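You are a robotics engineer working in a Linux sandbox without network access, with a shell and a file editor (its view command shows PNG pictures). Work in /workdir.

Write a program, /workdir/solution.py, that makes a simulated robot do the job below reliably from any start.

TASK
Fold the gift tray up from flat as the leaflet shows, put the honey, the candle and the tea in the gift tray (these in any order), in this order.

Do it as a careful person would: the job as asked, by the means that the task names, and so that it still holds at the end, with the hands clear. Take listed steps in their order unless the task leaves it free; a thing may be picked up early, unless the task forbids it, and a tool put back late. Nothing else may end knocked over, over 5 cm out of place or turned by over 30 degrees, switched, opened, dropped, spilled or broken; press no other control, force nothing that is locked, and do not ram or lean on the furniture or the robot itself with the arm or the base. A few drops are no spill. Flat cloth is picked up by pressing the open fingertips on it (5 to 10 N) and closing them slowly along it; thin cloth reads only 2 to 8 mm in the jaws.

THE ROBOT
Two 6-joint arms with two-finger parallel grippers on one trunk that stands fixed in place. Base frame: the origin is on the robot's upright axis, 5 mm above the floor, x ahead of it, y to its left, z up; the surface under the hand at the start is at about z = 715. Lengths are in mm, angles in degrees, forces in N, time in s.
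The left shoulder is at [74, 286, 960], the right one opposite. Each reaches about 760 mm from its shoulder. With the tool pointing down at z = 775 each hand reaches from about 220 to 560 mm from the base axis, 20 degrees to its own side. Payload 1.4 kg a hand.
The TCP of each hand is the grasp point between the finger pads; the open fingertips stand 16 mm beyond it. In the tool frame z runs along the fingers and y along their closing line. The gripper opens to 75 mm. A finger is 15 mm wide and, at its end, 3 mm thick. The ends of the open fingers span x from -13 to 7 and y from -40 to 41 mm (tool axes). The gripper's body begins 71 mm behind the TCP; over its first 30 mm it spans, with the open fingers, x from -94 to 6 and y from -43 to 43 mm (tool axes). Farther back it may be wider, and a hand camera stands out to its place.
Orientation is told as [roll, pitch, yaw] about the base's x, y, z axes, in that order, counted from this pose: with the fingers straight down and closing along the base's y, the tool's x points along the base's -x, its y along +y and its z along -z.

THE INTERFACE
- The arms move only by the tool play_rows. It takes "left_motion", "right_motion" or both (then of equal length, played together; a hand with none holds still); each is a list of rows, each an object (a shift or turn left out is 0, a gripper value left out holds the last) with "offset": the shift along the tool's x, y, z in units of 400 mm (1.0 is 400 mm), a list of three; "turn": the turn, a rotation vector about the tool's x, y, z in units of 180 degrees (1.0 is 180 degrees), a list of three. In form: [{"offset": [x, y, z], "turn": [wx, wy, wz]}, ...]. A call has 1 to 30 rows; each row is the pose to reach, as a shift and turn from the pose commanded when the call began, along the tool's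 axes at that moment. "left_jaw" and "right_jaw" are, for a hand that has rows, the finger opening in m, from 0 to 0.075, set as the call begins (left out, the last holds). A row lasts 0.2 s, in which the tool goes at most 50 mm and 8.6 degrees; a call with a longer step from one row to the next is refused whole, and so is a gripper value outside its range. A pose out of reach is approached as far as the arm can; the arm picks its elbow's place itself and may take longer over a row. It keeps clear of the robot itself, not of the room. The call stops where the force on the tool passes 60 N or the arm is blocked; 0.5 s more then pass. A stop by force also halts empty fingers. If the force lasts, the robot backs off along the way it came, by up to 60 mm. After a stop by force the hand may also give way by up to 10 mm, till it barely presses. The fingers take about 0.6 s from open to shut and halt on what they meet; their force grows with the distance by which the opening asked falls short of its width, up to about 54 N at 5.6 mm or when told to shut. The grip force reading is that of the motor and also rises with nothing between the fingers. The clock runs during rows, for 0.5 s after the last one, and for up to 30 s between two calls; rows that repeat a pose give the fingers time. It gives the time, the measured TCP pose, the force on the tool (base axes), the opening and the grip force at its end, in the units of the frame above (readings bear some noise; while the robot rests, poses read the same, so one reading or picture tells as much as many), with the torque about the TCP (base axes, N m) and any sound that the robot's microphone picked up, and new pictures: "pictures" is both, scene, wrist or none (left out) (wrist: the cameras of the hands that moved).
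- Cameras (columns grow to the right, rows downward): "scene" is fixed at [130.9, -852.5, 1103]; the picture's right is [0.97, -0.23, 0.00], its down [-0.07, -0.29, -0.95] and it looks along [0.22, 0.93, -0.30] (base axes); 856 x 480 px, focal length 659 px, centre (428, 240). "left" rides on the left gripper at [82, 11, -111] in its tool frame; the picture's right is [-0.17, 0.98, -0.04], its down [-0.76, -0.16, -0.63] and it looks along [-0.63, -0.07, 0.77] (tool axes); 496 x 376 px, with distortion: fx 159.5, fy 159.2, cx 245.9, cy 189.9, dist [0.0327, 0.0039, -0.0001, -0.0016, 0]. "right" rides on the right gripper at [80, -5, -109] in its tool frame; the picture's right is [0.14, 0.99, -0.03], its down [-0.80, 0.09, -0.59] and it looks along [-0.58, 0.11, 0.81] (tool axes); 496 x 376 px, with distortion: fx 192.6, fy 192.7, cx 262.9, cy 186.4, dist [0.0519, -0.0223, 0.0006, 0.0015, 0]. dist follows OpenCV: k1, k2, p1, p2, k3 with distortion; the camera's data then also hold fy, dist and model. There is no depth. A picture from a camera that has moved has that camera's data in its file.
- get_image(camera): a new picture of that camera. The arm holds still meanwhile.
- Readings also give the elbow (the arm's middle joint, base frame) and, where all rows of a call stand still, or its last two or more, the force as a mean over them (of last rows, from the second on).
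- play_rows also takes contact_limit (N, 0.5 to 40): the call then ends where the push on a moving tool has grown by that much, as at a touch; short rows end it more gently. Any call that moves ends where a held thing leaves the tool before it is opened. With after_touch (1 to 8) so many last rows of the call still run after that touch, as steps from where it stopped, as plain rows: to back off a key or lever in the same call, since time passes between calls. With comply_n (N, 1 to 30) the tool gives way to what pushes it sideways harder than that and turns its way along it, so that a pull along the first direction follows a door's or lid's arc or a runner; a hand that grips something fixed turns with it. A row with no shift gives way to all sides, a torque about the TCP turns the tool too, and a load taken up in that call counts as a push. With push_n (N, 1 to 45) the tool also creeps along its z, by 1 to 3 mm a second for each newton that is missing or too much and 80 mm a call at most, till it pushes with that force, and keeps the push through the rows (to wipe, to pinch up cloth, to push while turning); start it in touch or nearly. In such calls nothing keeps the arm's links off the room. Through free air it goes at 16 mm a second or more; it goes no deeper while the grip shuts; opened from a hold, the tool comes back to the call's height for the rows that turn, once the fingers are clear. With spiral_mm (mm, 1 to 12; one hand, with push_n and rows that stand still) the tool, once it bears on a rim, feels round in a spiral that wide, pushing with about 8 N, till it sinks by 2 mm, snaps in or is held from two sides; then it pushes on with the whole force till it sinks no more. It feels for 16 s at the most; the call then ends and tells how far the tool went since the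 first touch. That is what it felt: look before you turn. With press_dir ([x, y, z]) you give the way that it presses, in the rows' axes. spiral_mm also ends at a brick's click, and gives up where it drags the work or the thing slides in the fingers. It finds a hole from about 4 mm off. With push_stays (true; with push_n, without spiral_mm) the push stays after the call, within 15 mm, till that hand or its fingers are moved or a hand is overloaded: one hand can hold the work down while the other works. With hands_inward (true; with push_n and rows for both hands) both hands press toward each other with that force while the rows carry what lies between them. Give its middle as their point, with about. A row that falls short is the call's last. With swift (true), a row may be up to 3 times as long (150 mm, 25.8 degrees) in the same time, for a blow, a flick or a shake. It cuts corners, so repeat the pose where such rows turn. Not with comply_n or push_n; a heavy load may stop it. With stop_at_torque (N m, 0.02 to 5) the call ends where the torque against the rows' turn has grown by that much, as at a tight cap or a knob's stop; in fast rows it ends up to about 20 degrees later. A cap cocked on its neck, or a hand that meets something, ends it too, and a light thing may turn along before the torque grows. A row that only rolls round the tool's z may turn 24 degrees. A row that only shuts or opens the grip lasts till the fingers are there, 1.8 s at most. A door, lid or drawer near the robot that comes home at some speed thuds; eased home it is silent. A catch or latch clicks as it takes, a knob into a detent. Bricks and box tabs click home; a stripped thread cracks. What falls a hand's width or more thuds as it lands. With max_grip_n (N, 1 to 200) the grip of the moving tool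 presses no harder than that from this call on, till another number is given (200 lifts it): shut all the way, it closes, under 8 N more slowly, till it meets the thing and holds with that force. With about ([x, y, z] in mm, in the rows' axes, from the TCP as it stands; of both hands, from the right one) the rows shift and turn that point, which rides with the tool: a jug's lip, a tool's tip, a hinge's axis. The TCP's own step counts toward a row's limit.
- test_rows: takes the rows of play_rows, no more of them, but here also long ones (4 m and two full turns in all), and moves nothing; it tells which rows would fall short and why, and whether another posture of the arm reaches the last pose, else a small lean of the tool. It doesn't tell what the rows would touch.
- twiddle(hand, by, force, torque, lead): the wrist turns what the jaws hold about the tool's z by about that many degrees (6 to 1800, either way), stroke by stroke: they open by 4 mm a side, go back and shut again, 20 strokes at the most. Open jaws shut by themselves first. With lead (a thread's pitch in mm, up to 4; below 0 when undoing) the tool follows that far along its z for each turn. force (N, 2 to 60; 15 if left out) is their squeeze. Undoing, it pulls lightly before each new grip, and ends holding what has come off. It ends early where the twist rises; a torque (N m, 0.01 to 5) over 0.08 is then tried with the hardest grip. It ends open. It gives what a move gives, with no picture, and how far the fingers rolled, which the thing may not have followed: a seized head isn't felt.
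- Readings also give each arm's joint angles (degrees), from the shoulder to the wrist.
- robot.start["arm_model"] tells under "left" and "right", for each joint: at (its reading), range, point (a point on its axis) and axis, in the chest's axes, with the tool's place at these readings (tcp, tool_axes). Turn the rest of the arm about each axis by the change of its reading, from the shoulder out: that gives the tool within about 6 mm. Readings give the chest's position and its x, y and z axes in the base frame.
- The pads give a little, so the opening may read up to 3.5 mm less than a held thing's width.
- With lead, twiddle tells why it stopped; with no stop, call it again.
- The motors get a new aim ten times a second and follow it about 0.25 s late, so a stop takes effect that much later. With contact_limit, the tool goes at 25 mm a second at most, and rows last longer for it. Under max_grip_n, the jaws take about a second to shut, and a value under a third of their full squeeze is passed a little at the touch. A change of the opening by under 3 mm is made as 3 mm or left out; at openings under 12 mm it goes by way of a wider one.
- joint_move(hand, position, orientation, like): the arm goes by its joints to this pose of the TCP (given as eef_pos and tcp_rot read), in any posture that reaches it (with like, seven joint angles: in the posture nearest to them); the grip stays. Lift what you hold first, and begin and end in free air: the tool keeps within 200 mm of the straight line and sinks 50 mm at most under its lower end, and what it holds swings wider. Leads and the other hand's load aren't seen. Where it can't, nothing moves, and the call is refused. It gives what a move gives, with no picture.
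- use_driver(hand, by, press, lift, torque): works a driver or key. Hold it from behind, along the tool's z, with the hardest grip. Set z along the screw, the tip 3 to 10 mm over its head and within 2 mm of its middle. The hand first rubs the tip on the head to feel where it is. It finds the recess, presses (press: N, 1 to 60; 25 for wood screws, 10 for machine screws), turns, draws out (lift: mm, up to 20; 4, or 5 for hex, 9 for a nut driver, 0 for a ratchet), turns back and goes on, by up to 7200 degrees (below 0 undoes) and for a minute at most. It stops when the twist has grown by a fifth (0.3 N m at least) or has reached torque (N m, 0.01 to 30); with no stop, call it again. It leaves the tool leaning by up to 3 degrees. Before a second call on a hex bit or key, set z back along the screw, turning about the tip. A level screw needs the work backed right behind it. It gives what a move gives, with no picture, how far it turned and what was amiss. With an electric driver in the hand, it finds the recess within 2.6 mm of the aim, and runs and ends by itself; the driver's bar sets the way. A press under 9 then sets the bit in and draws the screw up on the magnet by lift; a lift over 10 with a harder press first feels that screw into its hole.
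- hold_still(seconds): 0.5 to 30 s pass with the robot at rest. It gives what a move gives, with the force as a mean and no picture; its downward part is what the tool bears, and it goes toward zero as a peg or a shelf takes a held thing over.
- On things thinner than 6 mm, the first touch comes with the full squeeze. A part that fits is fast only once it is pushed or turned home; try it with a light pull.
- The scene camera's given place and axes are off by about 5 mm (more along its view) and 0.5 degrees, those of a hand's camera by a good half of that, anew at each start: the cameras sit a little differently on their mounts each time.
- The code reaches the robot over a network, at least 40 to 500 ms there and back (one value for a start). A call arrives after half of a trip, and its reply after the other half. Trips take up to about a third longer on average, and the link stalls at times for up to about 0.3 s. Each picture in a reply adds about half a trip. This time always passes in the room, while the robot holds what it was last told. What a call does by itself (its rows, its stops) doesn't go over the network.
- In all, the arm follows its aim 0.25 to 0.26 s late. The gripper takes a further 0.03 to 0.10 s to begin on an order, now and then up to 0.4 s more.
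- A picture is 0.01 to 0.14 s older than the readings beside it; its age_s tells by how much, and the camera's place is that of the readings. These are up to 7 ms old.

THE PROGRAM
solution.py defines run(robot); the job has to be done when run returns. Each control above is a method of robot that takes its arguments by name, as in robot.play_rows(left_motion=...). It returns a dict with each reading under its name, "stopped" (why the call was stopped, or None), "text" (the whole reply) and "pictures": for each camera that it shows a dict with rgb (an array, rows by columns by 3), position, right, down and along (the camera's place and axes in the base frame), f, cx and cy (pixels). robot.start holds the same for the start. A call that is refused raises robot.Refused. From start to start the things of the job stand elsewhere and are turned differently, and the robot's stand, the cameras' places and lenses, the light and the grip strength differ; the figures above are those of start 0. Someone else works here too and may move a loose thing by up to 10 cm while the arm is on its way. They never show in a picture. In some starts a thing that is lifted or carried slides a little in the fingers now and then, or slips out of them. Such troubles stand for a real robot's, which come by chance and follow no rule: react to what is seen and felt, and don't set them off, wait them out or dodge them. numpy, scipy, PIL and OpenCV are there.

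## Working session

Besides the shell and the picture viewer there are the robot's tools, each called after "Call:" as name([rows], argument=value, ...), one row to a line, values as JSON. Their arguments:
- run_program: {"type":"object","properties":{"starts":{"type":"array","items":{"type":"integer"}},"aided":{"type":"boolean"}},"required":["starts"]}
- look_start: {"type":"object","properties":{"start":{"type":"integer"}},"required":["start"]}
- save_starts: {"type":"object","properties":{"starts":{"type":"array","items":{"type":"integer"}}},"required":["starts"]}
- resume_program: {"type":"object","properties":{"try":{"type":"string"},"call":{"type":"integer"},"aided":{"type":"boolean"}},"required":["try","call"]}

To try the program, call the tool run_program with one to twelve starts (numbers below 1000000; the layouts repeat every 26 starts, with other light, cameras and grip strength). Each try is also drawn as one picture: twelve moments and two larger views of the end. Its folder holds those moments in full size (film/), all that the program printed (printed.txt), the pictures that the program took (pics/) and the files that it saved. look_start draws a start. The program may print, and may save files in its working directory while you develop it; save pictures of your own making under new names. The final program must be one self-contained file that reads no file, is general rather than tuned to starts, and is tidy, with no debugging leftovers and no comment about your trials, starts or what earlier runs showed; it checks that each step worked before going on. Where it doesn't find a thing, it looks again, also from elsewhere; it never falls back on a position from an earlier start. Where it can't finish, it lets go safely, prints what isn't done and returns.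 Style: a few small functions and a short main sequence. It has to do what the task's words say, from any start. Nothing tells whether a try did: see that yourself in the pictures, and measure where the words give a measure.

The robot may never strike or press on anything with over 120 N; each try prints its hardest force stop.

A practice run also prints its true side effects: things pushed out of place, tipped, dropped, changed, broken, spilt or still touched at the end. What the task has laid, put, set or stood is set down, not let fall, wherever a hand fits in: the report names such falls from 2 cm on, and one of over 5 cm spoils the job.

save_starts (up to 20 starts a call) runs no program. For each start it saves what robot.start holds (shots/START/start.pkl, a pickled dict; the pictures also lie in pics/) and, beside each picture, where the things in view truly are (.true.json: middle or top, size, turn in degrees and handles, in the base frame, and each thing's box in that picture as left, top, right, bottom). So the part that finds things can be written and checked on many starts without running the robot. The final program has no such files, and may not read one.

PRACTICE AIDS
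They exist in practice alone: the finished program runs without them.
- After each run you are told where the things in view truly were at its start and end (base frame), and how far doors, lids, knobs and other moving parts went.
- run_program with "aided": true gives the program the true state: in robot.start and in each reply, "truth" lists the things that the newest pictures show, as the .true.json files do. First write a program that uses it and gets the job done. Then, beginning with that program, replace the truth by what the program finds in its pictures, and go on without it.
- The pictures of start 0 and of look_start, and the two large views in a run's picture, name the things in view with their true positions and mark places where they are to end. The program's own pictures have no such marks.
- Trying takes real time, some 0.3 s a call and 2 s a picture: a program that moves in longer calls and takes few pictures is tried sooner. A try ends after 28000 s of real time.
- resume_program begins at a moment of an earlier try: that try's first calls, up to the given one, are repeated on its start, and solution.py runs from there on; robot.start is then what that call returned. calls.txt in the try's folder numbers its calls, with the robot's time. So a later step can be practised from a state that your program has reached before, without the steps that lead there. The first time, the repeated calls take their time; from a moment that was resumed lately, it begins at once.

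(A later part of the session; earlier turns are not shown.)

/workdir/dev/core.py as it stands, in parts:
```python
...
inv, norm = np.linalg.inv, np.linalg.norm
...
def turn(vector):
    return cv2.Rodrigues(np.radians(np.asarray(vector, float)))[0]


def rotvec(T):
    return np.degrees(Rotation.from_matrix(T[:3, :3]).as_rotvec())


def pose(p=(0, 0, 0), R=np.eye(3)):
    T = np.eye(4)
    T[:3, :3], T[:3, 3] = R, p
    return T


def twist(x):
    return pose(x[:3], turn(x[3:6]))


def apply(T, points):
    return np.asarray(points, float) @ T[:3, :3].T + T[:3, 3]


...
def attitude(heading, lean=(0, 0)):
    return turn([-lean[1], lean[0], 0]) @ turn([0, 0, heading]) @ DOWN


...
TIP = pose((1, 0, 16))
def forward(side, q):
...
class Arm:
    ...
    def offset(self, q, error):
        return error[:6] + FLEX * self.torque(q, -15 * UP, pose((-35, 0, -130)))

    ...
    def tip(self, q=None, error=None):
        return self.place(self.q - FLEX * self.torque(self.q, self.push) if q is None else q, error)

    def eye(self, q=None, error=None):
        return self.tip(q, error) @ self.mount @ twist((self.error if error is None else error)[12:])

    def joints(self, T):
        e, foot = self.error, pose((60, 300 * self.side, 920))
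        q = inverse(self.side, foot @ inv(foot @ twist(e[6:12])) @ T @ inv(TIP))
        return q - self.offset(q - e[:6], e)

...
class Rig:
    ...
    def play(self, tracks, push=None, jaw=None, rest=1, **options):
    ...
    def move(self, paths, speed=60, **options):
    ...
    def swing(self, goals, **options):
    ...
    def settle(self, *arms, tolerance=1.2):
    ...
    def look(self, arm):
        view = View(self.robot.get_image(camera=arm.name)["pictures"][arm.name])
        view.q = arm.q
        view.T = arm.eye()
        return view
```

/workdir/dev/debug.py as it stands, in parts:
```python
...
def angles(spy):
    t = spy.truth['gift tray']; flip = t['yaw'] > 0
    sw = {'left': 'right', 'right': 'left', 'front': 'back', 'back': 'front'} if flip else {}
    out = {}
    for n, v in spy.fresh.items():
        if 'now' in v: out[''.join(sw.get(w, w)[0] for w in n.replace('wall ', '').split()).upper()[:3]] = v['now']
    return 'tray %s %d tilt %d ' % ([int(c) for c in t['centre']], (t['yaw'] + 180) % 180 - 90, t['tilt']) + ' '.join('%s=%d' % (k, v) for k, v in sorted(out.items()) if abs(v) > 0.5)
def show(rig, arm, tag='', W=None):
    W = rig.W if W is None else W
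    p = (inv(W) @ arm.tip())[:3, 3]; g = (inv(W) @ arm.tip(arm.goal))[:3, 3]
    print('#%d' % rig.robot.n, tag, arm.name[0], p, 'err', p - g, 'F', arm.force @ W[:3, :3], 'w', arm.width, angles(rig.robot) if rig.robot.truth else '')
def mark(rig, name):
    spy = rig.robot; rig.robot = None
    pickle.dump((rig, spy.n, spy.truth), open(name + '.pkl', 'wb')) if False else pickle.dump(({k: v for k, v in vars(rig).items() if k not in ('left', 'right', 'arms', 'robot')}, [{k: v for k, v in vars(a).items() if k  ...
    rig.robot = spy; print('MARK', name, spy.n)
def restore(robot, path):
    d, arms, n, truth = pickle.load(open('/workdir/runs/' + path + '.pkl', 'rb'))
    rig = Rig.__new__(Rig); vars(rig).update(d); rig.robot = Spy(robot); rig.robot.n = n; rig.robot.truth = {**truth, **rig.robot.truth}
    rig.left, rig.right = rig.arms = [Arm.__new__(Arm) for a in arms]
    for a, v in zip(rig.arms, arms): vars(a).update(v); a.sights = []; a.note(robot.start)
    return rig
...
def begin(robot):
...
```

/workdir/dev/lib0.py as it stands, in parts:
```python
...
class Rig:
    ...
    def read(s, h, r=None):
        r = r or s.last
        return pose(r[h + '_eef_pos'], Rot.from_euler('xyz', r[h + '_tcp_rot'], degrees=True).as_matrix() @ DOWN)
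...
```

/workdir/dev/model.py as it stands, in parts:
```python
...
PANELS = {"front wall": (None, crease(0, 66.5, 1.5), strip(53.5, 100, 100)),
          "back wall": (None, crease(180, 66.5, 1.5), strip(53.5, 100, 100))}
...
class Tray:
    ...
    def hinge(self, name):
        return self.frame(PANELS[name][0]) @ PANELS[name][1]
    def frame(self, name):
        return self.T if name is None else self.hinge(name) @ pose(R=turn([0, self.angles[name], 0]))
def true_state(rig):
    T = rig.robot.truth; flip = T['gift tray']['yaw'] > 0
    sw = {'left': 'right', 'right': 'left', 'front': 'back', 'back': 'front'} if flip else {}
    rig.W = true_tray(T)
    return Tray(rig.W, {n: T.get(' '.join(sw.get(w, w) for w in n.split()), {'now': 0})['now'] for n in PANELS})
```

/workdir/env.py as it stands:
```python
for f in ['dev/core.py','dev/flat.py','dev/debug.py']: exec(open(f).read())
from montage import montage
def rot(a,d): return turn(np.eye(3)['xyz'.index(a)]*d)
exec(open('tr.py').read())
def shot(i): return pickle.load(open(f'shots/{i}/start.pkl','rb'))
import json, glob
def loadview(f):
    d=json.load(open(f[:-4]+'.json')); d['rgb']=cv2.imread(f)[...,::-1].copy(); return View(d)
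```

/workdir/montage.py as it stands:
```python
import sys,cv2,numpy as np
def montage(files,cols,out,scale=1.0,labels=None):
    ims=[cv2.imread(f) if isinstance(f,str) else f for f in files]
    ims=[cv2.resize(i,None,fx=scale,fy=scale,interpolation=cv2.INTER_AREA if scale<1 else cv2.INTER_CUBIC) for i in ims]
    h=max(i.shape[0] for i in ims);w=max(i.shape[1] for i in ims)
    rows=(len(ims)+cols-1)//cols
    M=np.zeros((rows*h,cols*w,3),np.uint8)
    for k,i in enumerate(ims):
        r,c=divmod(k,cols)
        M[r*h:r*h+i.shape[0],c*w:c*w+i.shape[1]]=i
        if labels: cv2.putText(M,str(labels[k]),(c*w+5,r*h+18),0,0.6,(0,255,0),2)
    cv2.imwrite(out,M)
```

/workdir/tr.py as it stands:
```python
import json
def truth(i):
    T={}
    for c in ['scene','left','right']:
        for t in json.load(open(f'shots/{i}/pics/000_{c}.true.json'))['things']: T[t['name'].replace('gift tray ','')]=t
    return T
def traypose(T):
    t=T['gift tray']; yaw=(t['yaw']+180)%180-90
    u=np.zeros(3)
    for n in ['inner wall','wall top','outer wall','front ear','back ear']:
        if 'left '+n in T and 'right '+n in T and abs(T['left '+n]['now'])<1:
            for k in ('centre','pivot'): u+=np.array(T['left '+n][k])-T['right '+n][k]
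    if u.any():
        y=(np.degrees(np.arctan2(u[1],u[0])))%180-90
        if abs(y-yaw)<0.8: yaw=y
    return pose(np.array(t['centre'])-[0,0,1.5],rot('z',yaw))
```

View /workdir/start0/pics/000_scene.png

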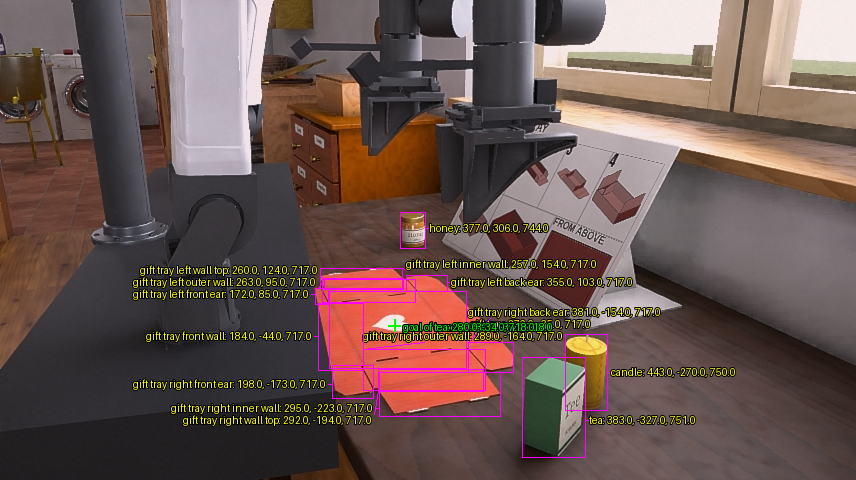

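View /workdir/start0/pics/000_left.png

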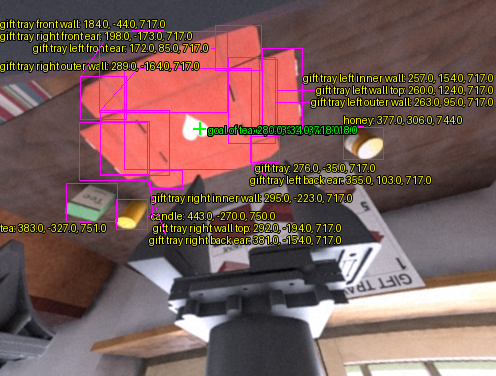

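```bash
cd /workdir && python3 -c "
import json
d=json.load(open('shots/25/pics/000_left.true.json'))
for t in d['things']: print(t)
print({k:v for k,v in d.items() if k!='things'})
"; cat runs/022_start25/printed.txt | head -90; cat b4.py
```

```text
{'name': 'gift tray', 'centre': [416.0, -82.0, 717.0], 'size': [206.0, 133.0, 3.0], 'yaw': -97.0, 'tilt': 0, 'foot_top_z': [715.0, 718.0], 'box': [153, 148, 238, 194]}
{'name': 'honey', 'centre': [543.0, 363.0, 746.0], 'size': [51.0, 51.0, 61.0], 'yaw': 72.0, 'tilt': 0, 'foot_top_z': [715.0, 776.0], 'box': [341, 171, 371, 197]}
{'name': 'gift tray inside', 'top': [420.0, -82.0, 718.0], 'size': [162.0, 106.0], 'yaw': -97.0}
{'name': 'candle', 'centre': [591.0, -423.0, 749.0], 'size': [44.0, 44.0, 68.0], 'yaw': -9.0, 'tilt': 0, 'foot_top_z': [715.0, 783.0], 'box': [112, 224, 136, 247]}
{'name': 'tea', 'centre': [265.0, -357.0, 752.0], 'size': [55.0, 40.0, 73.0], 'yaw': -104.0, 'tilt': 0, 'foot_top_z': [715.0, 788.0], 'box': [8, 135, 81, 168]}
{'name': 'gift tray right front ear', 'centre': [309.0, -199.0, 717.0], 'handles': [[310.0, -224.0, 717.0]], 'moves': 'turns', 'axis': [-0.99, 0.12, 0.0], 'pivot': [310.0, -169.0, 717.0], 'now': 0.0, 'shut_open': [90.0, 0.0], 'box': [122, 137, 154, 156]}
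{'name': 'gift tray left front ear', 'centre': [340.0, 58.0, 717.0], 'handles': [[347.0, 82.0, 717.0]], 'moves': 'turns', 'axis': [0.99, -0.12, 0.0], 'pivot': [335.0, 29.0, 717.0], 'now': 0.0, 'shut_open': [90.0, 0.0], 'box': [230, 128, 256, 147]}
{'name': 'gift tray right inner wall', 'centre': [393.0, -269.0, 717.0], 'handles': [[391.0, -287.0, 717.0]], 'moves': 'turns', 'axis': [-0.99, 0.12, 0.0], 'pivot': [396.0, -244.0, 717.0], 'now': 0.0, 'shut_open': [90.0, 0.0], 'box': [111, 159, 152, 196]}
{'name': 'gift tray right wall top', 'centre': [396.0, -240.0, 717.0], 'moves': 'turns', 'axis': [-0.99, 0.12, 0.0], 'pivot': [397.0, -237.0, 717.0], 'now': 0.0, 'shut_open': [90.0, 0.0], 'box': [130, 158, 154, 194]}
{'name': 'gift tray right outer wall', 'centre': [400.0, -211.0, 717.0], 'moves': 'turns', 'axis': [-0.99, 0.12, 0.0], 'pivot': [403.0, -184.0, 717.0], 'now': 0.0, 'shut_open': [90.0, 0.0], 'box': [132, 155, 172, 195]}
{'name': 'gift tray front wall', 'centre': [323.0, -70.0, 717.0], 'moves': 'turns', 'axis': [0.12, 0.99, 0.0], 'pivot': [350.0, -74.0, 717.0], 'now': 0.0, 'shut_open': [90.0, 0.0], 'box': [144, 127, 232, 156]}
{'name': 'gift tray left outer wall', 'centre': [431.0, 47.0, 717.0], 'moves': 'turns', 'axis': [0.99, -0.12, 0.0], 'pivot': [428.0, 21.0, 717.0], 'now': 0.0, 'shut_open': [90.0, 0.0], 'box': [233, 146, 255, 187]}
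{'name': 'gift tray left wall top', 'centre': [435.0, 77.0, 717.0], 'moves': 'turns', 'axis': [0.99, -0.12, 0.0], 'pivot': [434.0, 74.0, 717.0], 'now': 0.0, 'shut_open': [90.0, 0.0], 'box': [254, 147, 257, 185]}
{'name': 'gift tray left inner wall', 'centre': [438.0, 106.0, 717.0], 'handles': [[441.0, 124.0, 717.0]], 'moves': 'turns', 'axis': [0.99, -0.12, 0.0], 'pivot': [435.0, 80.0, 717.0], 'now': 0.0, 'shut_open': [90.0, 0.0], 'box': [256, 146, 277, 185]}
{'name': 'gift tray right back ear', 'centre': [491.0, -221.0, 717.0], 'handles': [[484.0, -245.0, 717.0]], 'moves': 'turns', 'axis': [-0.99, 0.12, 0.0], 'pivot': [497.0, -192.0, 717.0], 'now': 0.0, 'shut_open': [90.0, 0.0], 'box': [154, 194, 178, 206]}
{'name': 'gift tray back wall', 'centre': [508.0, -93.0, 717.0], 'moves': 'turns', 'axis': [-0.12, -0.99, 0.0], 'pivot': [482.0, -90.0, 717.0], 'now': 0.0, 'shut_open': [90.0, 0.0], 'box': [173, 187, 238, 205]}
{'time_s': 0.0}
cal 0.44369401055987534
[ 0.5 -1.3  0.9 -3.3  0.9 -1.6 -3.5 -0.2  4.1  0.3  0.4 -0.1 -3.1 -1.9  2.1  0.5  0.1  0.4] [ 0.3 -1.3  0.3  1.2  1.1  0.2  8.9 -0.1 -0.7  0.3  0.7  0.  -1.5  3.  -7.3  0.3  0.1  0.1]
MARK cal 21
#28 press r [-18.2 -17.9   3.1] err [1.9 2.1 2.1] F [ 1.3 -1.  13.3] w 75.0 tray [416, -81, 717] -7 tilt 0 
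#29 dragged r [-61.9  39.7   6.2] err [10.  -3.8  5.2] F [ 1.1 -2.8 14.4] w 74.8 tray [379, -20, 717] -2 tilt 0 
#39 press r [ 86.6 -42.1   2.1] err [-0.8  2.9  2.8] F [ 0.6  3.  37.9] w 74.5 tray [377, -17, 717] -1 tilt 0 
#40 grip 13.0 r [ 87.6 -39.7   3.4] err [2.7 5.3 4. ] F [ 7.1  4.2 29.9] w 65.1 tray [377, -17, 717] -1 tilt 0 
#41 roll 10.5 r [ 74.3 -40.4  19.6] err [-5.4  4.6  2.9] F [-0.8 -1.3 41.8] w 61.1 tray [368, -19, 717] -1 tilt 0 BW=32
#44 off r [ 81.1 -45.7  79.1] err [ 2.  -0.7 -1.1] F [-2.1 -2.3  1.2] w 75.0 tray [368, -18, 717] -1 tilt 0 BW=10
#51 press r [ 87.4 -39.6   2.8] err [0.8 5.5 1.9] F [ 7.6  4.6 39.9] w 74.3 tray [368, -18, 717] -1 tilt 0 BW=10
#52 grip 14.3 r [ 83.2 -38.4   3.9] err [-0.9  6.6  3. ] F [ 8.2  3.8 31.5] w 68.5 tray [367, -18, 717] -1 tilt 0 BW=11
#53 roll 13.8 r [ 76.6 -37.3  21.4] err [-1.5  7.8  5.1] F [-0.4 -1.1 41.4] w 63.2 tray [367, -18, 717] -1 tilt 0 BW=48
#56 off r [ 78.6 -46.3  79.1] err [ 0.4 -1.3 -1.1] F [-2.1 -0.7  0.1] w 75.0 tray [366, -17, 717] -1 tilt 0 BW=19
#62 press r [-87.  -43.3   1.5] err [0.5 1.7 2.2] F [-3.8  2.6 37. ] w 75.0 tray [367, -17, 717] -1 tilt 0 BW=19
#63 grip 8.2 r [-84.5 -43.5   1.7] err [0.5 1.5 2.3] F [-4.8  1.3 35.8] w 70.3 tray [367, -17, 717] -1 tilt 0 BW=19 FW=1
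#64 roll 0.1 r [-77.4 -62.1  13.7] err [  2.4 -17.1  -3.2] F [ 5.2  4.4 26.7] w 25.2 tray [347, -34, 717] 0 tilt 0 BW=19
#67 off r [-77.8 -44.4  80. ] err [ 1.3  0.6 -0.3] F [ 3.3  1.9 -0.4] w 74.5 tray [360, -27, 717] -1 tilt 0 BW=19
#73 press r [-88.3 -44.2   1.2] err [-0.8  0.9  1.9] F [-4.8  3.  38.2] w 74.3 tray [360, -27, 717] -1 tilt 0 BW=19
#74 grip 8.8 r [-85.4 -44.5   2.1] err [-0.4  0.5  2.6] F [-4.6  3.6 35. ] w 69.9 tray [360, -27, 717] -1 tilt 0 BW=19 FW=0
#75 roll 7.0 r [-80.8 -52.3  21.6] err [-1.  -7.3  4.7] F [ 1.6  5.6 27.8] w 59.2 tray [359, -31, 717] 1 tilt 0 BW=19 FW=37
#78 off r [-79.3 -44.4  79.5] err [-0.2  0.6 -0.7] F [ 2.2  2.6 -1.9] w 75.0 tray [363, -30, 717] 1 tilt 0 BW=19 FW=15
#84 press r [-85.5 -42.3   3. ] err [0.  2.7 2. ] F [-5.3  3.2 36.4] w 74.8 tray [363, -30, 717] 1 tilt 0 BW=19 FW=15
#85 grip 8.4 r [-83.  -42.7   3.5] err [-0.   2.3  2.5] F [-3.3  2.1 34.4] w 70.3 tray [363, -30, 717] 1 tilt 0 BW=19 FW=16
#86 roll 6.6 r [-77.1 -50.   21.7] err [-0.6 -5.   5.5] F [ 1.7  4.2 27.4] w 59.0 tray [362, -33, 717] 2 tilt 0 BW=19 FW=54
#89 off r [-76.4 -42.7  80.6] err [0.7 2.3 0.3] F [3.2 1.6 0.1] w 75.0 tray [369, -32, 717] 2 tilt 0 BW=19 FW=24
MARK raised 89
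#95 press l [ 6.2 77.   7.7] err [ 6.2 -3.   6.8] F [-2.9  3.9 41.3] w 0.0 tray [372, -35, 717] 2 tilt 0 BW=19 FW=24
#97 at r [121.5 -42.8   4.7] err [-1.3  2.2  0.2] F [ 6.4  1.3 -0.7] w 0.0 tray [372, -35, 717] 2 tilt 0 BW=19 FW=24
#98 39 r [115.1 -43.7  12.6] err [ 1.6  1.4 -8. ] F [ 8.6 -0.1 -1.5] w 0.0 tray [372, -35, 717] 2 tilt 0 BW=31 FW=24
#99 59 r [107.7 -43.7  23. ] err [ 8.4  1.4 -9.6] F [10.   0.2 -2.5] w 0.0 tray [372, -35, 717] 2 tilt 0 BW=45 FW=24
#100 79 r [ 94.8 -43.7  32.6] err [12.9  1.3 -6.4] F [ 8.9 -0.  -1.4] w 0.0 tray [372, -35, 717] 2 tilt 0 BW=62 FW=24
#101 99 r [ 76.7 -43.9  38.8] err [12.1  1.1 -2.5] F [ 8.9 -0.2  1. ] w 0.0 tray [372, -35, 717] 2 tilt 0 BW=83 FW=24
#102 119 r [ 66.9 -43.9  39. ] err [15.8  1.1  0.9] F [ 7.1 -0.9  2. ] w 0.0 tray [372, -35, 717] 2 tilt 0 BW=93 FW=24
#103 140 r [ 65.5 -41.4  34. ] err [26.1  3.6  3.3] F [ 7.8 -0.5  4.3] w 0.0 tray [372, -35, 717] 2 tilt 0 BW=95 FW=24
#106 off r [102.4 -48.1  87.9] err [ 1.7 -3.1  1.3] F [-0.5 -0.7 -0.7] w 0.0 tray [371, -36, 717] 2 tilt 0 BW=55 FW=24
#108 at r [-121.   -44.4    8.2] err [0.2 0.6 0.7] F [-1.6 -1.8  1. ] w 0.0 tray [372, -36, 717] 1 tilt 0 BW=55 FW=24
#109 43 r [-108.9  -50.4   22.2] err [ 2.3 -5.4 -0.2] F [-3.2  0.1 -2.8] w 0.0 tray [375, -37, 717] 3 tilt 0 BW=55 FW=36
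#110 62 r [-98.  -55.3  30.6] err [ -1.1 -10.3  -2.5] F [-3.   0.3 -3.3] w 0.0 tray [380, -38, 717] 5 tilt 0 BW=55 FW=40
#111 82 r [-60.9 -44.9  44.6] err [18.9  0.2  6.2] F [-2.7  0.3  0.5] w 0.0 tray [386, -39, 717] 7 tilt 0 BW=55 FW=25
#112 101 r [-45.1 -46.8  46.3] err [18.5 -1.8  5.2] F [-2.7 -2.1  0.8] w 0.0 tray [386, -39, 717] 7 tilt 0 BW=55 FW=25
#113 120 r [-34.4 -49.3  40.5] err [16.3 -4.3  2.5] F [-2.1 -1.4  0.3] w 0.0 tray [386, -39, 717] 7 tilt 0 BW=55 FW=25
#114 140 r [-28.5 -49.2  30.1] err [11.  -4.2 -0.6] F [-1.9 -0.5  1.7] w 0.0 tray [386, -39, 717] 7 tilt 0 BW=55 FW=25
#117 off r [-101.7  -45.6   84.9] err [-0.9 -0.6 -0.8] F [ 0.1 -1.2 -1.6] w 0.0 tray [386, -39, 717] 7 tilt 0 BW=55 FW=25
MARK walls 117
exec(open('env.py').read())
Q=[(120,0),(120,100),(118.3,100),(115.3,138),(102,163.4),(64,163.4),(61.5,215.4),(0,215.4)]
Q=np.array(Q,float); O=np.vstack([Q,Q[::-1]*[-1,1],Q*[-1,-1],Q[::-1]*[1,-1]])
ims=[]
for i in range(26):
    T=truth(i); W=traypose(T); k=0.27
    im=np.full((int(900*k),int(1200*k),3),255,np.uint8)
    px=lambda P:np.int32((np.array([600,900])-np.array(P)[...,1::-1])*k)
    cv2.fillPoly(im,[px(np.array([(0,-425),(172,-425),(172,425),(0,425)]))],(200,200,200))
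    cv2.fillPoly(im,[px(apply(W,np.c_[O,O[:,0]*0]))],(90,90,255))
    for s in (1,-1): cv2.circle(im,tuple(px((60,300*s)).tolist()),int(500*k),(220,200,200),1)
    for n,c in (('honey',(0,140,255)),('candle',(0,200,200)),('tea',(0,160,0)),('leaflet',(0,0,0))):
        if n not in T: continue
        t=T[n]; B=pose(t['centre'],rot('z',t['yaw'])); a,b=np.array(t['size'][:2])/2
        if n in('honey','candle'): cv2.circle(im,tuple(px(t['centre']).tolist()),int(a*k),c,-1)
        else: cv2.polylines(im,[px(apply(B,[(a,b,0),(-a,b,0),(-a,-b,0),(a,-b,0)]))],True,c,2)
    cv2.rectangle(im,(0,0),im.shape[1::-1],(0,0,0),1); ims.append(im)
montage(ims,6,'m1.png',labels=list(range(26)))
print(set(n for i in range(26) for n in truth(i)))
```

```bash
cd /workdir && cat > b5.py <<'E'
exec(open('env.py').read())
for i in range(26):
    T=truth(i); W=traypose(T)
    s='%2d tray %4d %4d %3d z%d'%(i,W[0,3],W[1,3],rotvec(W)[2],W[2,3])
    for n in ('honey','candle','tea','leaflet'):
        if n in T: p=apply(inv(W),T[n]['centre']); s+=' %s(%d,%d)'%(n[0],p[0],p[1])
    if 'leaflet' in T: s+=' lyaw %d'%((T['leaflet']['yaw']+180)%180-90)
    print(s)
E
python3 b5.py; python3 b4.py >/dev/null
```

```text
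 0 tray  276  -35   5 z715 h(134,329) c(142,-250) t(77,-301)
 1 tray  331    6 -36 z726 h(6,337) c(108,-363) t(301,-224)
 2 tray  343  -14  -1 z726 h(93,301) c(171,-294) t(-13,-289)
 3 tray  402   82   0 z721 h(-100,295) c(-140,-320) t(59,-265)
 4 tray  386  106 -13 z718 h(51,310) c(121,-363) t(12,-402)
 5 tray  424   81  -8 z728 h(-200,249) c(159,-257) t(195,-140) l(222,173) lyaw 6
 6 tray  446   70   0 z718 h(-26,335) c(111,-231) t(-37,-317)
 7 tray  457   69   5 z726 h(2,393) c(125,-171) t(37,-323) l(250,50) lyaw 14
 8 tray  349   48  15 z728 h(-41,374) c(21,-266) t(-138,-295) l(246,161) lyaw 27
 9 tray  353   17  -8 z716 h(-82,322) c(79,-291) t(176,-231)
10 tray  332  169  28 z717 h(143,188) c(44,-257) t(-36,-370) l(286,-43) lyaw 15
11 tray  396  -99  -6 z724 h(97,223) c(-128,-213) t(-27,-305)
12 tray  411   -2  23 z710 h(269,341) c(-12,-355) t(-114,-184)
13 tray  333 -120 -14 z721 h(-11,361) c(204,-106) t(188,-234)
14 tray  387 -151  -4 z725 h(26,339) c(165,-188) t(-98,-231)
15 tray  394   14 -36 z710 h(-99,290) c(195,-284) t(179,-187)
16 tray  337 -103   5 z726 h(76,359) c(18,-271) t(48,-347)
17 tray  377  188  36 z722 h(32,304) c(9,-356) t(-83,-313) l(211,-104) lyaw 27
18 tray  455 -126 -32 z720 h(-164,79) c(106,-364) t(52,-300)
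19 tray  295   69  35 z713 h(114,420) c(3,-247) t(-83,-280) l(333,104) lyaw 42
20 tray  374 -103  -9 z717 h(193,325) c(77,-261) t(159,-252)
21 tray  351  -26  50 z724 h(323,178) c(-231,-232) t(4,-356)
22 tray  429  -24  45 z716 h(211,310) c(1,-295) t(-143,-270) l(241,-134) lyaw 9
23 tray  418 -181  40 z726 h(238,96) c(-250,-67) t(-149,-232)
24 tray  474  -68   5 z729 h(-82,310) c(235,-236) t(-120,-240)
25 tray  416  -82  -6 z715 h(72,457) c(214,-317) t(-116,-291)
```

View /workdir/m1.png

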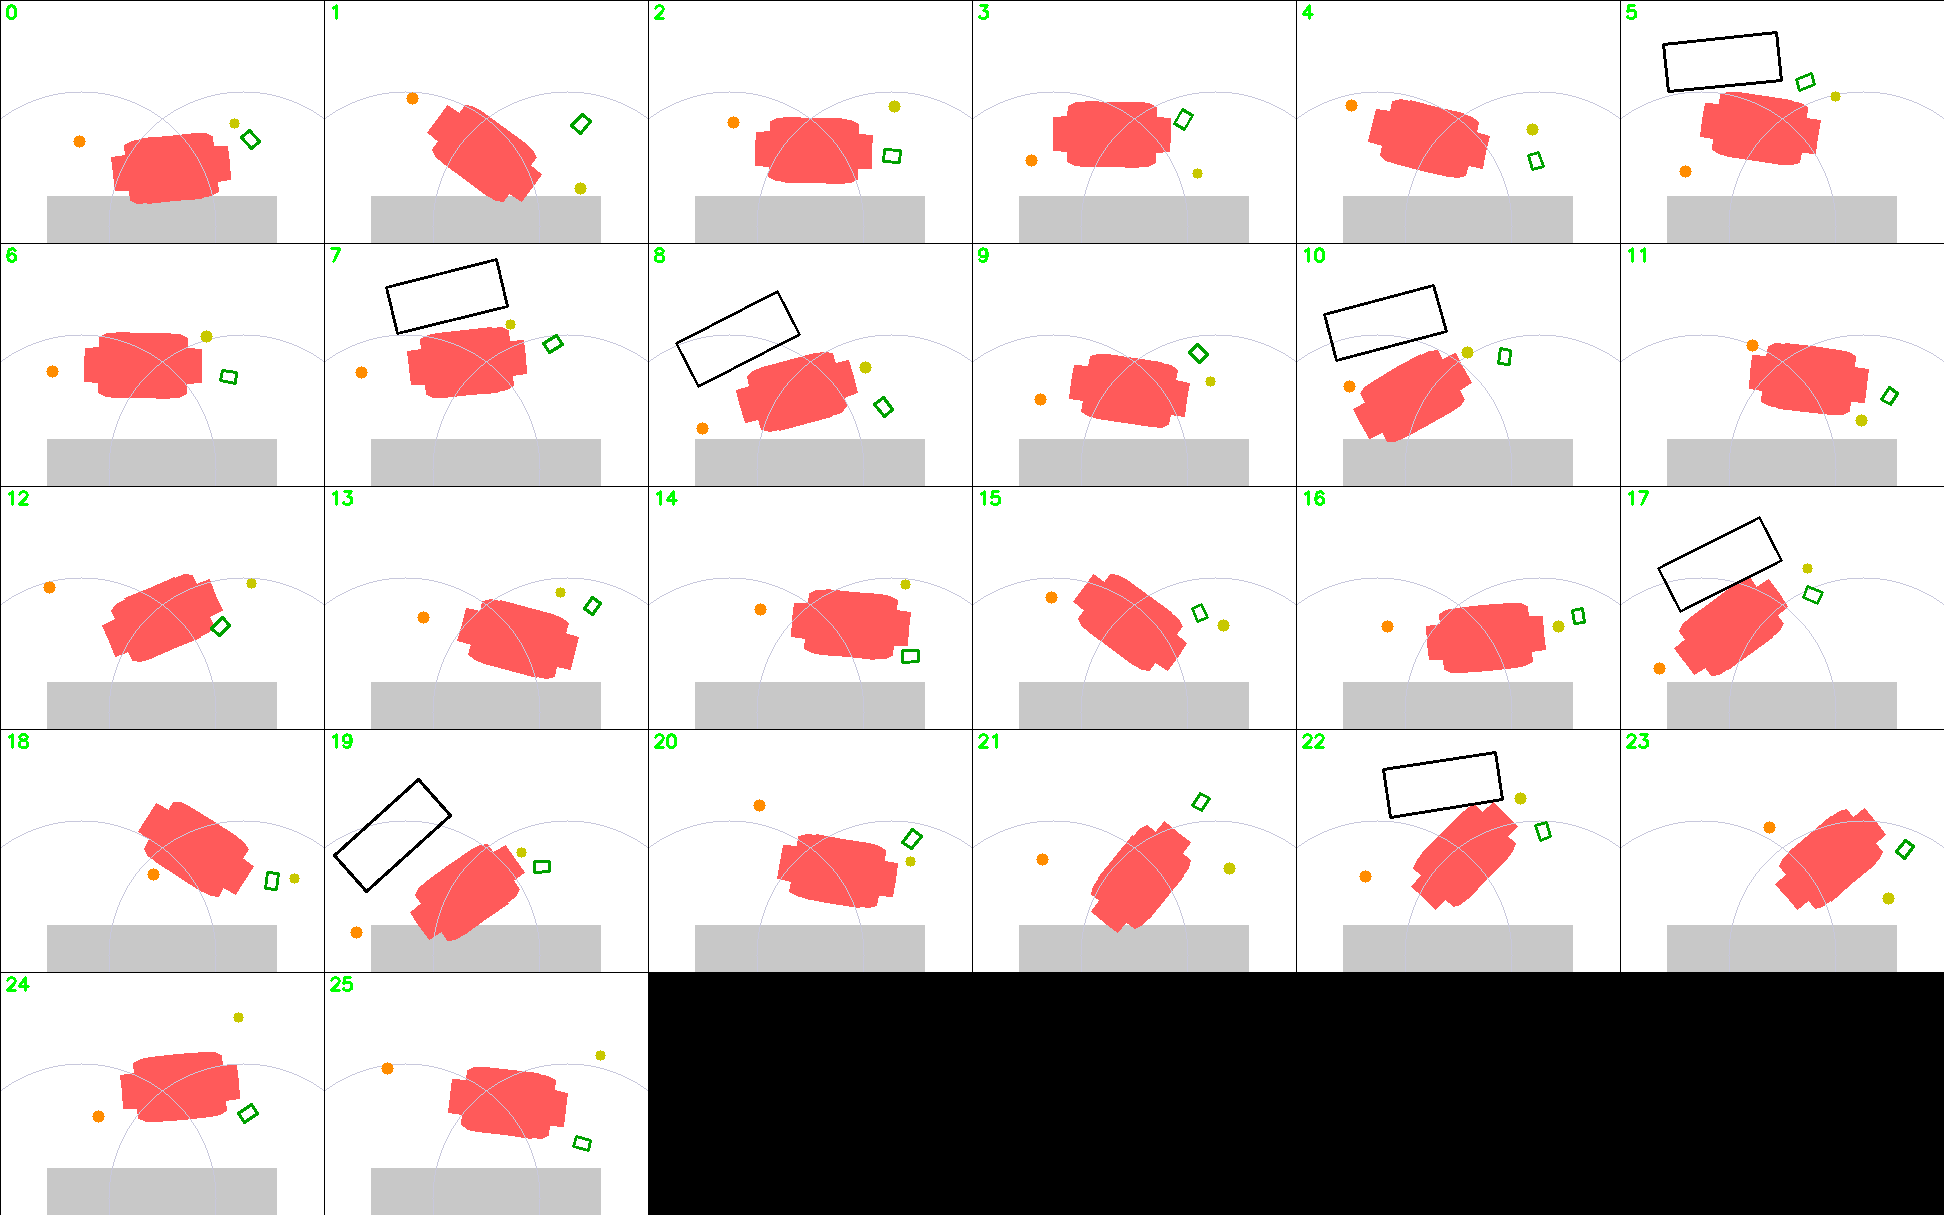

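```bash
cd /workdir && cat > dev/plan.py <<'E'
FINGER = np.array([(4, -2, 2), (3, -14, 2.5), (3, -28, 3.3), (0, -42, 6), (-3, -56, 9), (-6, -70, 12),
                   (-5, -2, 2), (-15, -14, 2.5), (-26, -28, 3.3), (-36, -42, 5), (-50, -56, 6), (-70, -68, 7), (-88, -74, 7)])
PALM = np.array([(x, y, -92, 12) for x in (-85, -58, -32, -5) for y in (-31, 0, 31)]
                + [(-45, 0, z, 31) for z in (-130, -158, -186)] + [(95, 0, -132, 22), (50, 0, -118, 10)])


def fingers(width):
    x, z, r = FINGER.T
    return np.vstack([np.c_[x, side * (width / 2 + r), z, r] for side in (1, -1)])


def balls(arm, q, width):
    T, axes, points = forward(arm.side, q + arm.offset(q, arm.error))
    hand = np.vstack([fingers(width), PALM])
    hand[:, :3] = apply(T @ TIP, hand[:, :3])
    links = [(*(points[4] + arm.side * axes[4] * s), 31) for s in (40, 72)]
    links += [(*p, 38) for p in np.linspace(points[3], points[2], 6)]
    foot = pose((60, 300 * arm.side, 920))
    B = np.vstack([hand, links])
    B[:, :3] = apply(foot @ twist(arm.error[6:12]) @ inv(foot), B[:, :3])
    return B


def box(T, low, high):
    low, high = np.array(low, float), np.array(high, float)
    return inv(T @ pose((low + high) / 2)), (high - low) / 2


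def gap(B, boxes):
    best = 1e3
    for T, half in boxes:
        d = np.abs(apply(T, B[:, :3])) - half
        best = min(best, (norm(np.maximum(d, 0), axis=1) + np.minimum(d.max(1), 0) - B[:, 3]).min())
    return best


def apart(A, B):
    return (norm(A[:, None, :3] - B[:, :3], axis=2) - A[:, 3:] - B[:, 3]).min()


def panel_boxes(tray, skip=()):
    return [box(tray.frame(n), (*np.min(p[2], 0), -1.5), (*np.max(p[2], 0), 1.5)) for n, p in PANELS.items()
            if n not in skip and apply(inv(tray.T) @ tray.frame(n), np.c_[p[2], np.zeros(len(p[2]))])[:, 2].max() > 8]


SLAB = box(np.eye(4), (-200, -425, 780), (172, 425, 845))


def rate(rig, arm, path, skip=(), other=None):
    Q = [arm.joints(T) for T, w in path]
    margin = min(map(arm.margin, Q))
    if margin < 0:
        return dict(margin=margin / 8)
    B = np.vstack([balls(arm, q, w) for q, (T, w) in zip(Q, path)])
    return dict(margin=margin / 8, slab=(gap(B, [SLAB]) - 10) / 20, things=gap(B, rig.boxes) / 20, card=(gap(B, panel_boxes(rig.tray, skip)) + 3) / 8,
                table=((B[:, 2] - B[:, 3])[B[:, 3] > 4].min() - rig.tray.T[2, 3]) / 8, other=9 if other is None else (apart(B, other) - 10) / 20)


def choose(rig, options, skip=(), other=None):
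    best = None
    for cost, arm, path, data in sorted(options, key=lambda o: o[0]):
        if best and 1 - cost <= best[0]:
            break
        r = rate(rig, arm, path, skip, other)
        score = min(1, *r.values()) - cost
        if not best or score > best[0]:
            best = score, arm, data, r, cost, path
    print('   choose', best[1].name, 'cost %.2f' % best[4], ' '.join('%s %.1f' % kv for kv in best[3].items() if kv[1] < 1.5))
    if min(best[3].values()) < 0: raise RuntimeError('no way')
    return best[1], best[5], best[2]


def true_world(rig):
    rig.tray = true_state(rig); T = rig.robot.truth; rig.boxes = []
    for n in ('honey', 'candle', 'tea'):
        if n in T: h = np.array(T[n]['size']) / 2; rig.boxes.append(box(pose(T[n]['centre'], turn([0, 0, T[n]['yaw']])), -h, h))
    if 'leaflet' in T:
        t = T['leaflet']; F = pose(t['centre'], turn([0, 0, (t['yaw'] + 180) % 180 - 90]))
        rig.boxes.append(box(F @ pose(R=turn([0, 36.7, 0])), (0, -210, -150), (60, 210, 150)))
    return rig.tray
E
cat > dev/p2.py <<'E'
def park(rig, arm):
    if norm(arm.tip(arm.goal)[:3, 3] - (300, 300 * arm.side, 930)) > 5:
        rig.swing({arm: pose((300, 300 * arm.side, 930), attitude(0))})
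def other(rig, arm): return rig.arms[arm is rig.left]
def raised(T, h): return pose((0, 0, h)) @ T
def press(rig, arm, H, P=30, jaw=0, high=90):
    rig.swing({arm: raised(H, high)}, jaw={arm: jaw}, max_grip_n=20)
    rig.move({arm: [raised(H, 10)]}, speed=100); rig.settle(arm); rig.move({arm: [raised(H, -2)]}, speed=25)
    rig.play({arm: [arm.goal]}, push={arm: (0, 0, -P)}, rest=2); show(rig, arm, 'press')
def lift(rig, arm, h=90):
    rig.play({arm: [arm.goal]}, rest=1); rig.move({arm: [raised(arm.tip(arm.goal), h)]}, speed=100)
def pinch(rig, name, P=35, G=12, L=53.5, top=148, d=None, rolls=(40, 34, 28), spots=(0, -30, 30, -60, 60)):
    tray = true_world(rig); t0 = tray.angles[name]
    if 'top' in name: t0 += tray.angles[name.replace('wall top', 'inner wall')]
    c, s = L * np.cos(np.radians(t0)), L * np.sin(np.radians(t0))
    d = d or min(48, 69.5 - c)
    def width(a):
        a = np.radians(a); k = np.clip((s + d * np.sin(a)) / L, 0, 0.75)
        return min(c + d, L * np.sqrt(1 - k * k) + d * np.cos(a))
    a0 = -2.5 if t0 < 5 else 0
    def options():
        for arm in rig.arms:
            for y in spots:
                for h in (90, -90):
                    for tilt in (0, 10, -10, 20, -20):
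                        for roll in rolls:
                            if t0 > 45 and roll > 35: continue
                            at = lambda a, w, z=-2, y=y, h=h, tilt=tilt: tray.hinge(name) @ pose((d, y, 1.5 + z), turn([0, a, 0])) @ pose((-w / 2, 0, abs(tilt) / 10), attitude(h, (0, tilt)))
                            yield abs(y) / 600 + abs(tilt) / 50 + (40 - roll) / 40, arm, [(at(0, 75, 70), 75), (at(0, 75), 75), (at(roll, 70), 70), (at(roll, 40), 40), (at(roll / 2, 60, 70), 75)], (at, roll, y, h, tilt)
    arm, path, (at, roll, *info) = choose(rig, options(), [n for n in PANELS if name.split()[0] in n])
    print(name, t0, 'd', round(d), roll, info)
    park(rig, other(rig, arm))
    press(rig, arm, at(a0, 75, 0), P, 75, 70)
    push = {arm: (0, 0, -P)}; a = np.radians(roll)
    shut = max(13, d * np.cos(a) + 3 - d * np.sin(a) * np.tan(np.radians(top - 90 - roll)))
    rig.move({arm: [at(a0, width(0))]}, push=push, jaw={arm: shut if t0 < 45 else 75}, max_grip_n=G, rest=3); show(rig, arm, 'grip %s' % rig.reply[arm.name + '_gripper_force'])
    rig.move({arm: [at(a, width(a) if t0 < 45 else 75) for a in np.linspace(0, roll, 6)]}, push=push); show(rig, arm, 'roll %s' % rig.reply[arm.name + '_gripper_force'])
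    if t0 > 30:
        rig.move({arm: [at(roll, shut)]}, push=push, jaw={arm: shut}, max_grip_n=20, rest=3); show(rig, arm, 'shut %d %s' % (shut, rig.reply[arm.name + '_gripper_force']))
    rig.move({arm: [at(roll, 75)]}, push=push, jaw={arm: 75}, rest=1)
    rig.move({arm: [at(roll / 2, 75), at(0, 75)]}, push={arm: (0, 0, -5)}, speed=80); lift(rig, arm, 100); rig.look(arm); show(rig, arm, 'off')
E
cat > mk.sh <<'E'
cat dev/core.py dev/flat.py dev/debug.py dev/model.py dev/plan.py dev/p2.py dev/$1.py > solution.py
E
cat > dev/e14.py <<'E'
def run(robot):
    rig = begin(robot); L, R = rig.arms; W = rig.W
    for a in rig.arms: park(rig, a)
    rig.look(L)
    mark(rig, 'cal')
    for name in ('back wall', 'front wall'):
        for k in range(5):
            if true_state(rig).angles[name] < 72: pinch(rig, name)
        mark(rig, name[:-5])
E
sh mk.sh e14
```

```text
(no output)
```

Call:
run_program(starts=[9], aided=true)

```text
start 9: the program crashed; ended at 102 s after 65 calls; force stops 0; side effects: none; picture: runs/023_start9/film.png
truly, at the start (base frame, mm): gift tray middle [353.0, 17.0, 718.0], turned -99.0 degrees; honey middle [322.0, 348.0, 748.0], turned -45.0 degrees; gift tray inside top [357.0, 16.0, 719.0], turned -99.0 degrees; candle middle [386.0, -283.0, 753.0], turned -118.0 degrees; tea middle [491.0, -239.0, 755.0], turned 45.0 degrees; gift tray right wall top middle [328.0, -141.0, 718.0], turned to 0.0 degrees (shut 90.0, open 0.0); gift tray right inner wall middle [324.0, -170.0, 718.0], turned to 0.0 degrees (shut 90.0, open 0.0); gift tray right outer wall middle [333.0, -112.0, 718.0], turned to 0.0 degrees (shut 90.0, open 0.0); gift tray left front ear middle [283.0, 159.0, 718.0], turned to 0.0 degrees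 (shut 90.0, open 0.0); gift tray right back ear middle [424.0, -125.0, 718.0], turned to 0.0 degrees (shut 90.0, open 0.0); gift tray left outer wall middle [373.0, 145.0, 718.0], turned to 0.0 degrees (shut 90.0, open 0.0); gift tray front wall middle [261.0, 31.0, 718.0], turned to 0.0 degrees (shut 90.0, open 0.0); gift tray left wall top middle [378.0, 175.0, 718.0], turned to 0.0 degrees (shut 90.0, open 0.0); gift tray left inner wall middle [383.0, 204.0, 718.0], turned to 0.0 degrees (shut 90.0, open 0.0); gift tray right front ear middle [242.0, -97.0, 718.0], turned to 0.0 degrees (shut 90.0, open 0.0); gift tray left back ear middle [464.0, 131.0, 718.0], turned to 0.0 degrees (shut 90.0, open 0.0)
truly, at the end (base frame, mm): gift tray middle [353.0, 17.0, 718.0], turned -99.0 degrees; honey middle [322.0, 348.0, 748.0], turned -45.0 degrees; gift tray inside top [357.0, 16.0, 719.0], turned -99.0 degrees; candle middle [386.0, -283.0, 753.0], turned -118.0 degrees; tea middle [491.0, -239.0, 755.0], turned 45.0 degrees; gift tray back wall middle [427.0, 5.0, 743.0], turned to 72.9 degrees (shut 90.0, open 0.0); gift tray right back ear middle [407.0, -123.0, 742.0], turned to -0.7 degrees (shut 90.0, open 0.0); gift tray left back ear middle [446.0, 133.0, 742.0], turned to -0.7 degrees (shut 90.0, open 0.0); gift tray right outer wall middle [333.0, -112.0, 718.0], turned to 0.0 degrees (shut 90.0, open 0.0); gift tray left outer wall middle [373.0, 145.0, 718.0], turned to 0.0 degrees (shut 90.0, open 0.0); gift tray front wall middle [261.0, 31.0, 718.0], turned to 0.0 degrees (shut 90.0, open 0.0); gift tray right wall top middle [329.0, -141.0, 718.0], turned to 0.0 degrees (shut 90.0, open 0.0); gift tray left wall top middle [377.0, 175.0, 718.0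], turned to 0.0 degrees (shut 90.0, open 0.0); gift tray right inner wall middle [324.0, -170.0, 718.0], turned to -0.0 degrees (shut 90.0, open 0.0); gift tray left inner wall middle [382.0, 204.0, 718.0], turned to -0.0 degrees (shut 90.0, open 0.0); leaflet middle [670.0, 23.0, 836.0], turned -96.0 degrees
truly, parts that move: gift tray right wall top turns from 90 (shut) to 0 (open) degrees: 0 at the start, 0 to 0 on the way, 0 at the end; gift tray right inner wall turns from 90 (shut) to 0 (open) degrees: 0 at the start, 0 to 0 on the way, -0 at the end; gift tray right outer wall turns from 90 (shut) to 0 (open) degrees: 0 at the start, 0 to 0 on the way, 0 at the end; gift tray left front ear turns from 90 (shut) to 0 (open) degrees: 0 at the start, 0 to 0 on the way, -0 at the end; gift tray right back ear turns from 90 (shut) to 0 (open) degrees: 0 at the start, -2.9 to 0 on the way, -0.7 at the end; gift tray left outer wall turns from 90 (shut) to 0 (open) degrees: 0 at the start, 0 to 0 on the way, 0 at the end; gift tray front wall turns from 90 (shut) to 0 (open) degrees: 0 at the start, 0 to 0 on the way, 0 at the end; gift tray left wall top turns from 90 (shut) to 0 (open) degrees: 0 at the start, 0 to 0 on the way, 0 at the end
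, 718] -9 tilt 0 
#31 roll 9.6 l [75.6 -5.  29.9] err [ 0.4 -5.   8.2] F [-6.4  3.8 40.5] w 61.4 tray [355, 17, 718] -9 tilt 0 BW=55
#36 off l [ 91.    2.2 106. ] err [3.1 2.1 5.1] F [ 0.1  1.2 -1.2] w 74.9 tray [355, 17, 718] -9 tilt 0 BW=24
   choose left cost 0.00 
back wall 24.7 d 21 40 [0, 90, 0]
#43 press l [82.5 -3.9  5.6] err [-0.5 -3.9  4.6] F [ 8.2 -3.  39.9] w 74.4 tray [354, 16, 718] -9 tilt 0 BW=23
#44 grip 12.5 l [79.9 -4.   6.5] err [-0.4 -4.   5.6] F [ 5.7 -0.  32.6] w 68.4 tray [353, 16, 718] -9 tilt 0 BW=24
#45 roll 9.7 l [64.7 -4.2 26.5] err [-2.3 -4.2  7.7] F [-9.5  5.2 44. ] w 52.0 tray [353, 16, 718] -9 tilt 0 BW=85
#50 off l [ 84.3   1.6 102.8] err [1.3 1.6 1.9] F [-0.5  0.1 -1.2] w 74.9 tray [354, 16, 718] -9 tilt 0 BW=40
   choose left cost 0.00 
back wall 40.4 d 29 40 [0, 90, 0]
#57 press l [73.1 -4.2  5.5] err [-2.1 -4.3  4.6] F [ 5.1 -1.1 39.6] w 74.6 tray [353, 17, 718] -9 tilt 0 BW=38
#58 grip 13.1 l [71.6 -4.2  7. ] err [-0.8 -4.2  6. ] F [ 7.8 -2.9 32. ] w 69.9 tray [353, 17, 718] -9 tilt 0 BW=40
#59 roll 0.0 l [47.4 -1.9 17.3] err [-12.2  -2.   -2. ] F [-9.9  3.1 42.4] w 25.5 tray [353, 17, 718] -9 tilt 0 BW=125
#60 shut 19 0.1 l [42.9 -1.2 15.1] err [-2.1 -1.3  8. ] F [-12.1   4.3  46.9] w 20.0 tray [353, 17, 718] -9 tilt 0 BW=136 LBE=-2 RBE=-2
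#65 off l [ 78.4   0.7 103.2] err [3.2 0.7 2.2] F [ 1.   0.2 -1.3] w 74.6 tray [353, 17, 718] -9 tilt 0 BW=72 LBE=0 RBE=0
Traceback (most recent call last):
  File "solution.py", line 480, in run
    mark(rig, name[:-5])
    ~~~~^^^^^^^^^^^^^^^^
  File "solution.py", line 299, in mark
    pickle.dump((rig, spy.n, spy.truth), open(name + '.pkl', 'wb')) if False else pickle.dump(({k: v for k, v in vars(rig).items() if k not in ('left', 'right', 'arms', 'robot')}, [{k: v for k, v in vars(a).items() if k != 'sights'} for a in rig.arms], spy.n, spy.truth), open(name + '.pkl', 'wb'))
                                                                                  ~~~~~~~~~~~^^^^^^^^^^^^^^^^^^^^^^^^^^^^^^^^^^^^^^^^^^^^^^^^^^^^^^^^^^^^^^^^^^^^^^^^^^^^^^^^^^^^^^^^^^^^^^^^^^^^^^^^^^^^^^^^^^^^^^^^^^^^^^^^^^^^^^^^^^^^^^^^^^^^^^^^^^^^^^^^^^^^^^^^^^^^^^^^^^^^^^^^^^^^^^^^^^^^^^^^^^^^^
_pickle.PicklingError: Can't pickle <class '<run_path>.Tray'>: import of module '<run_path>' failed
```

```bash
cd /workdir && python3 - <<'E'
s=open('dev/debug.py').read()
a=s.index("    pickle.dump((rig, spy.n"); b=s.index("    rig.robot = spy; print('MARK'")
s=s[:a]+"    d = {k: v for k, v in vars(rig).items() if k not in ('left', 'right', 'arms', 'robot', 'tray')}\n    pickle.dump((d, [{k: v for k, v in vars(a).items() if k != 'sights'} for a in rig.arms], spy.n, spy.truth), open(name + '.pkl', 'wb'))\n"+s[b:]
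s=s.replace("'err', p - g, 'F', arm.force @ W[:3, :3],","'err', (p - g).round().astype(int), (W[:3, :3].T @ rotvec(arm.tip() @ inv(arm.tip(arm.goal)))).round().astype(int), 'F', (arm.force @ W[:3, :3]).round().astype(int),").replace("arm.name[0], p,","arm.name[0], p.round().astype(int),")
open('dev/debug.py','w').write(s)
E
head -8 runs/023_start9/printed.txt
cat > dev/e14.py <<'E'
def run(robot):
    rig = restore(robot, '023_start9/cal'); L, R = rig.arms; W = rig.W
    for name in ('back wall', 'front wall'):
        for k in range(5):
            if true_state(rig).angles[name] < 78: pinch(rig, name)
        mark(rig, name[:-5])
E
sh mk.sh e14
```

```text
cal 0.5226516302856709
MARK cal 22
   choose left cost 0.00 
back wall 0.0 d 16 40 [0, 90, 0]
#29 press l [89.3 -1.8  4.8] err [ 1.4 -1.8  5.5] F [-4.8  1.7 37.2] w 74.6 tray [353, 17, 718] -9 tilt 0 
#30 grip 10.9 l [88.1 -4.7  6.3] err [ 2.9 -4.7  6.9] F [ 5.4 -2.7 30.2] w 68.9 tray [355, 17, 718] -9 tilt 0 
#31 roll 9.6 l [75.6 -5.  29.9] err [ 0.4 -5.   8.2] F [-6.4  3.8 40.5] w 61.4 tray [355, 17, 718] -9 tilt 0 BW=55
#36 off l [ 91.    2.2 106. ] err [3.1 2.1 5.1] F [ 0.1  1.2 -1.2] w 74.9 tray [355, 17, 718] -9 tilt 0 BW=24
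```

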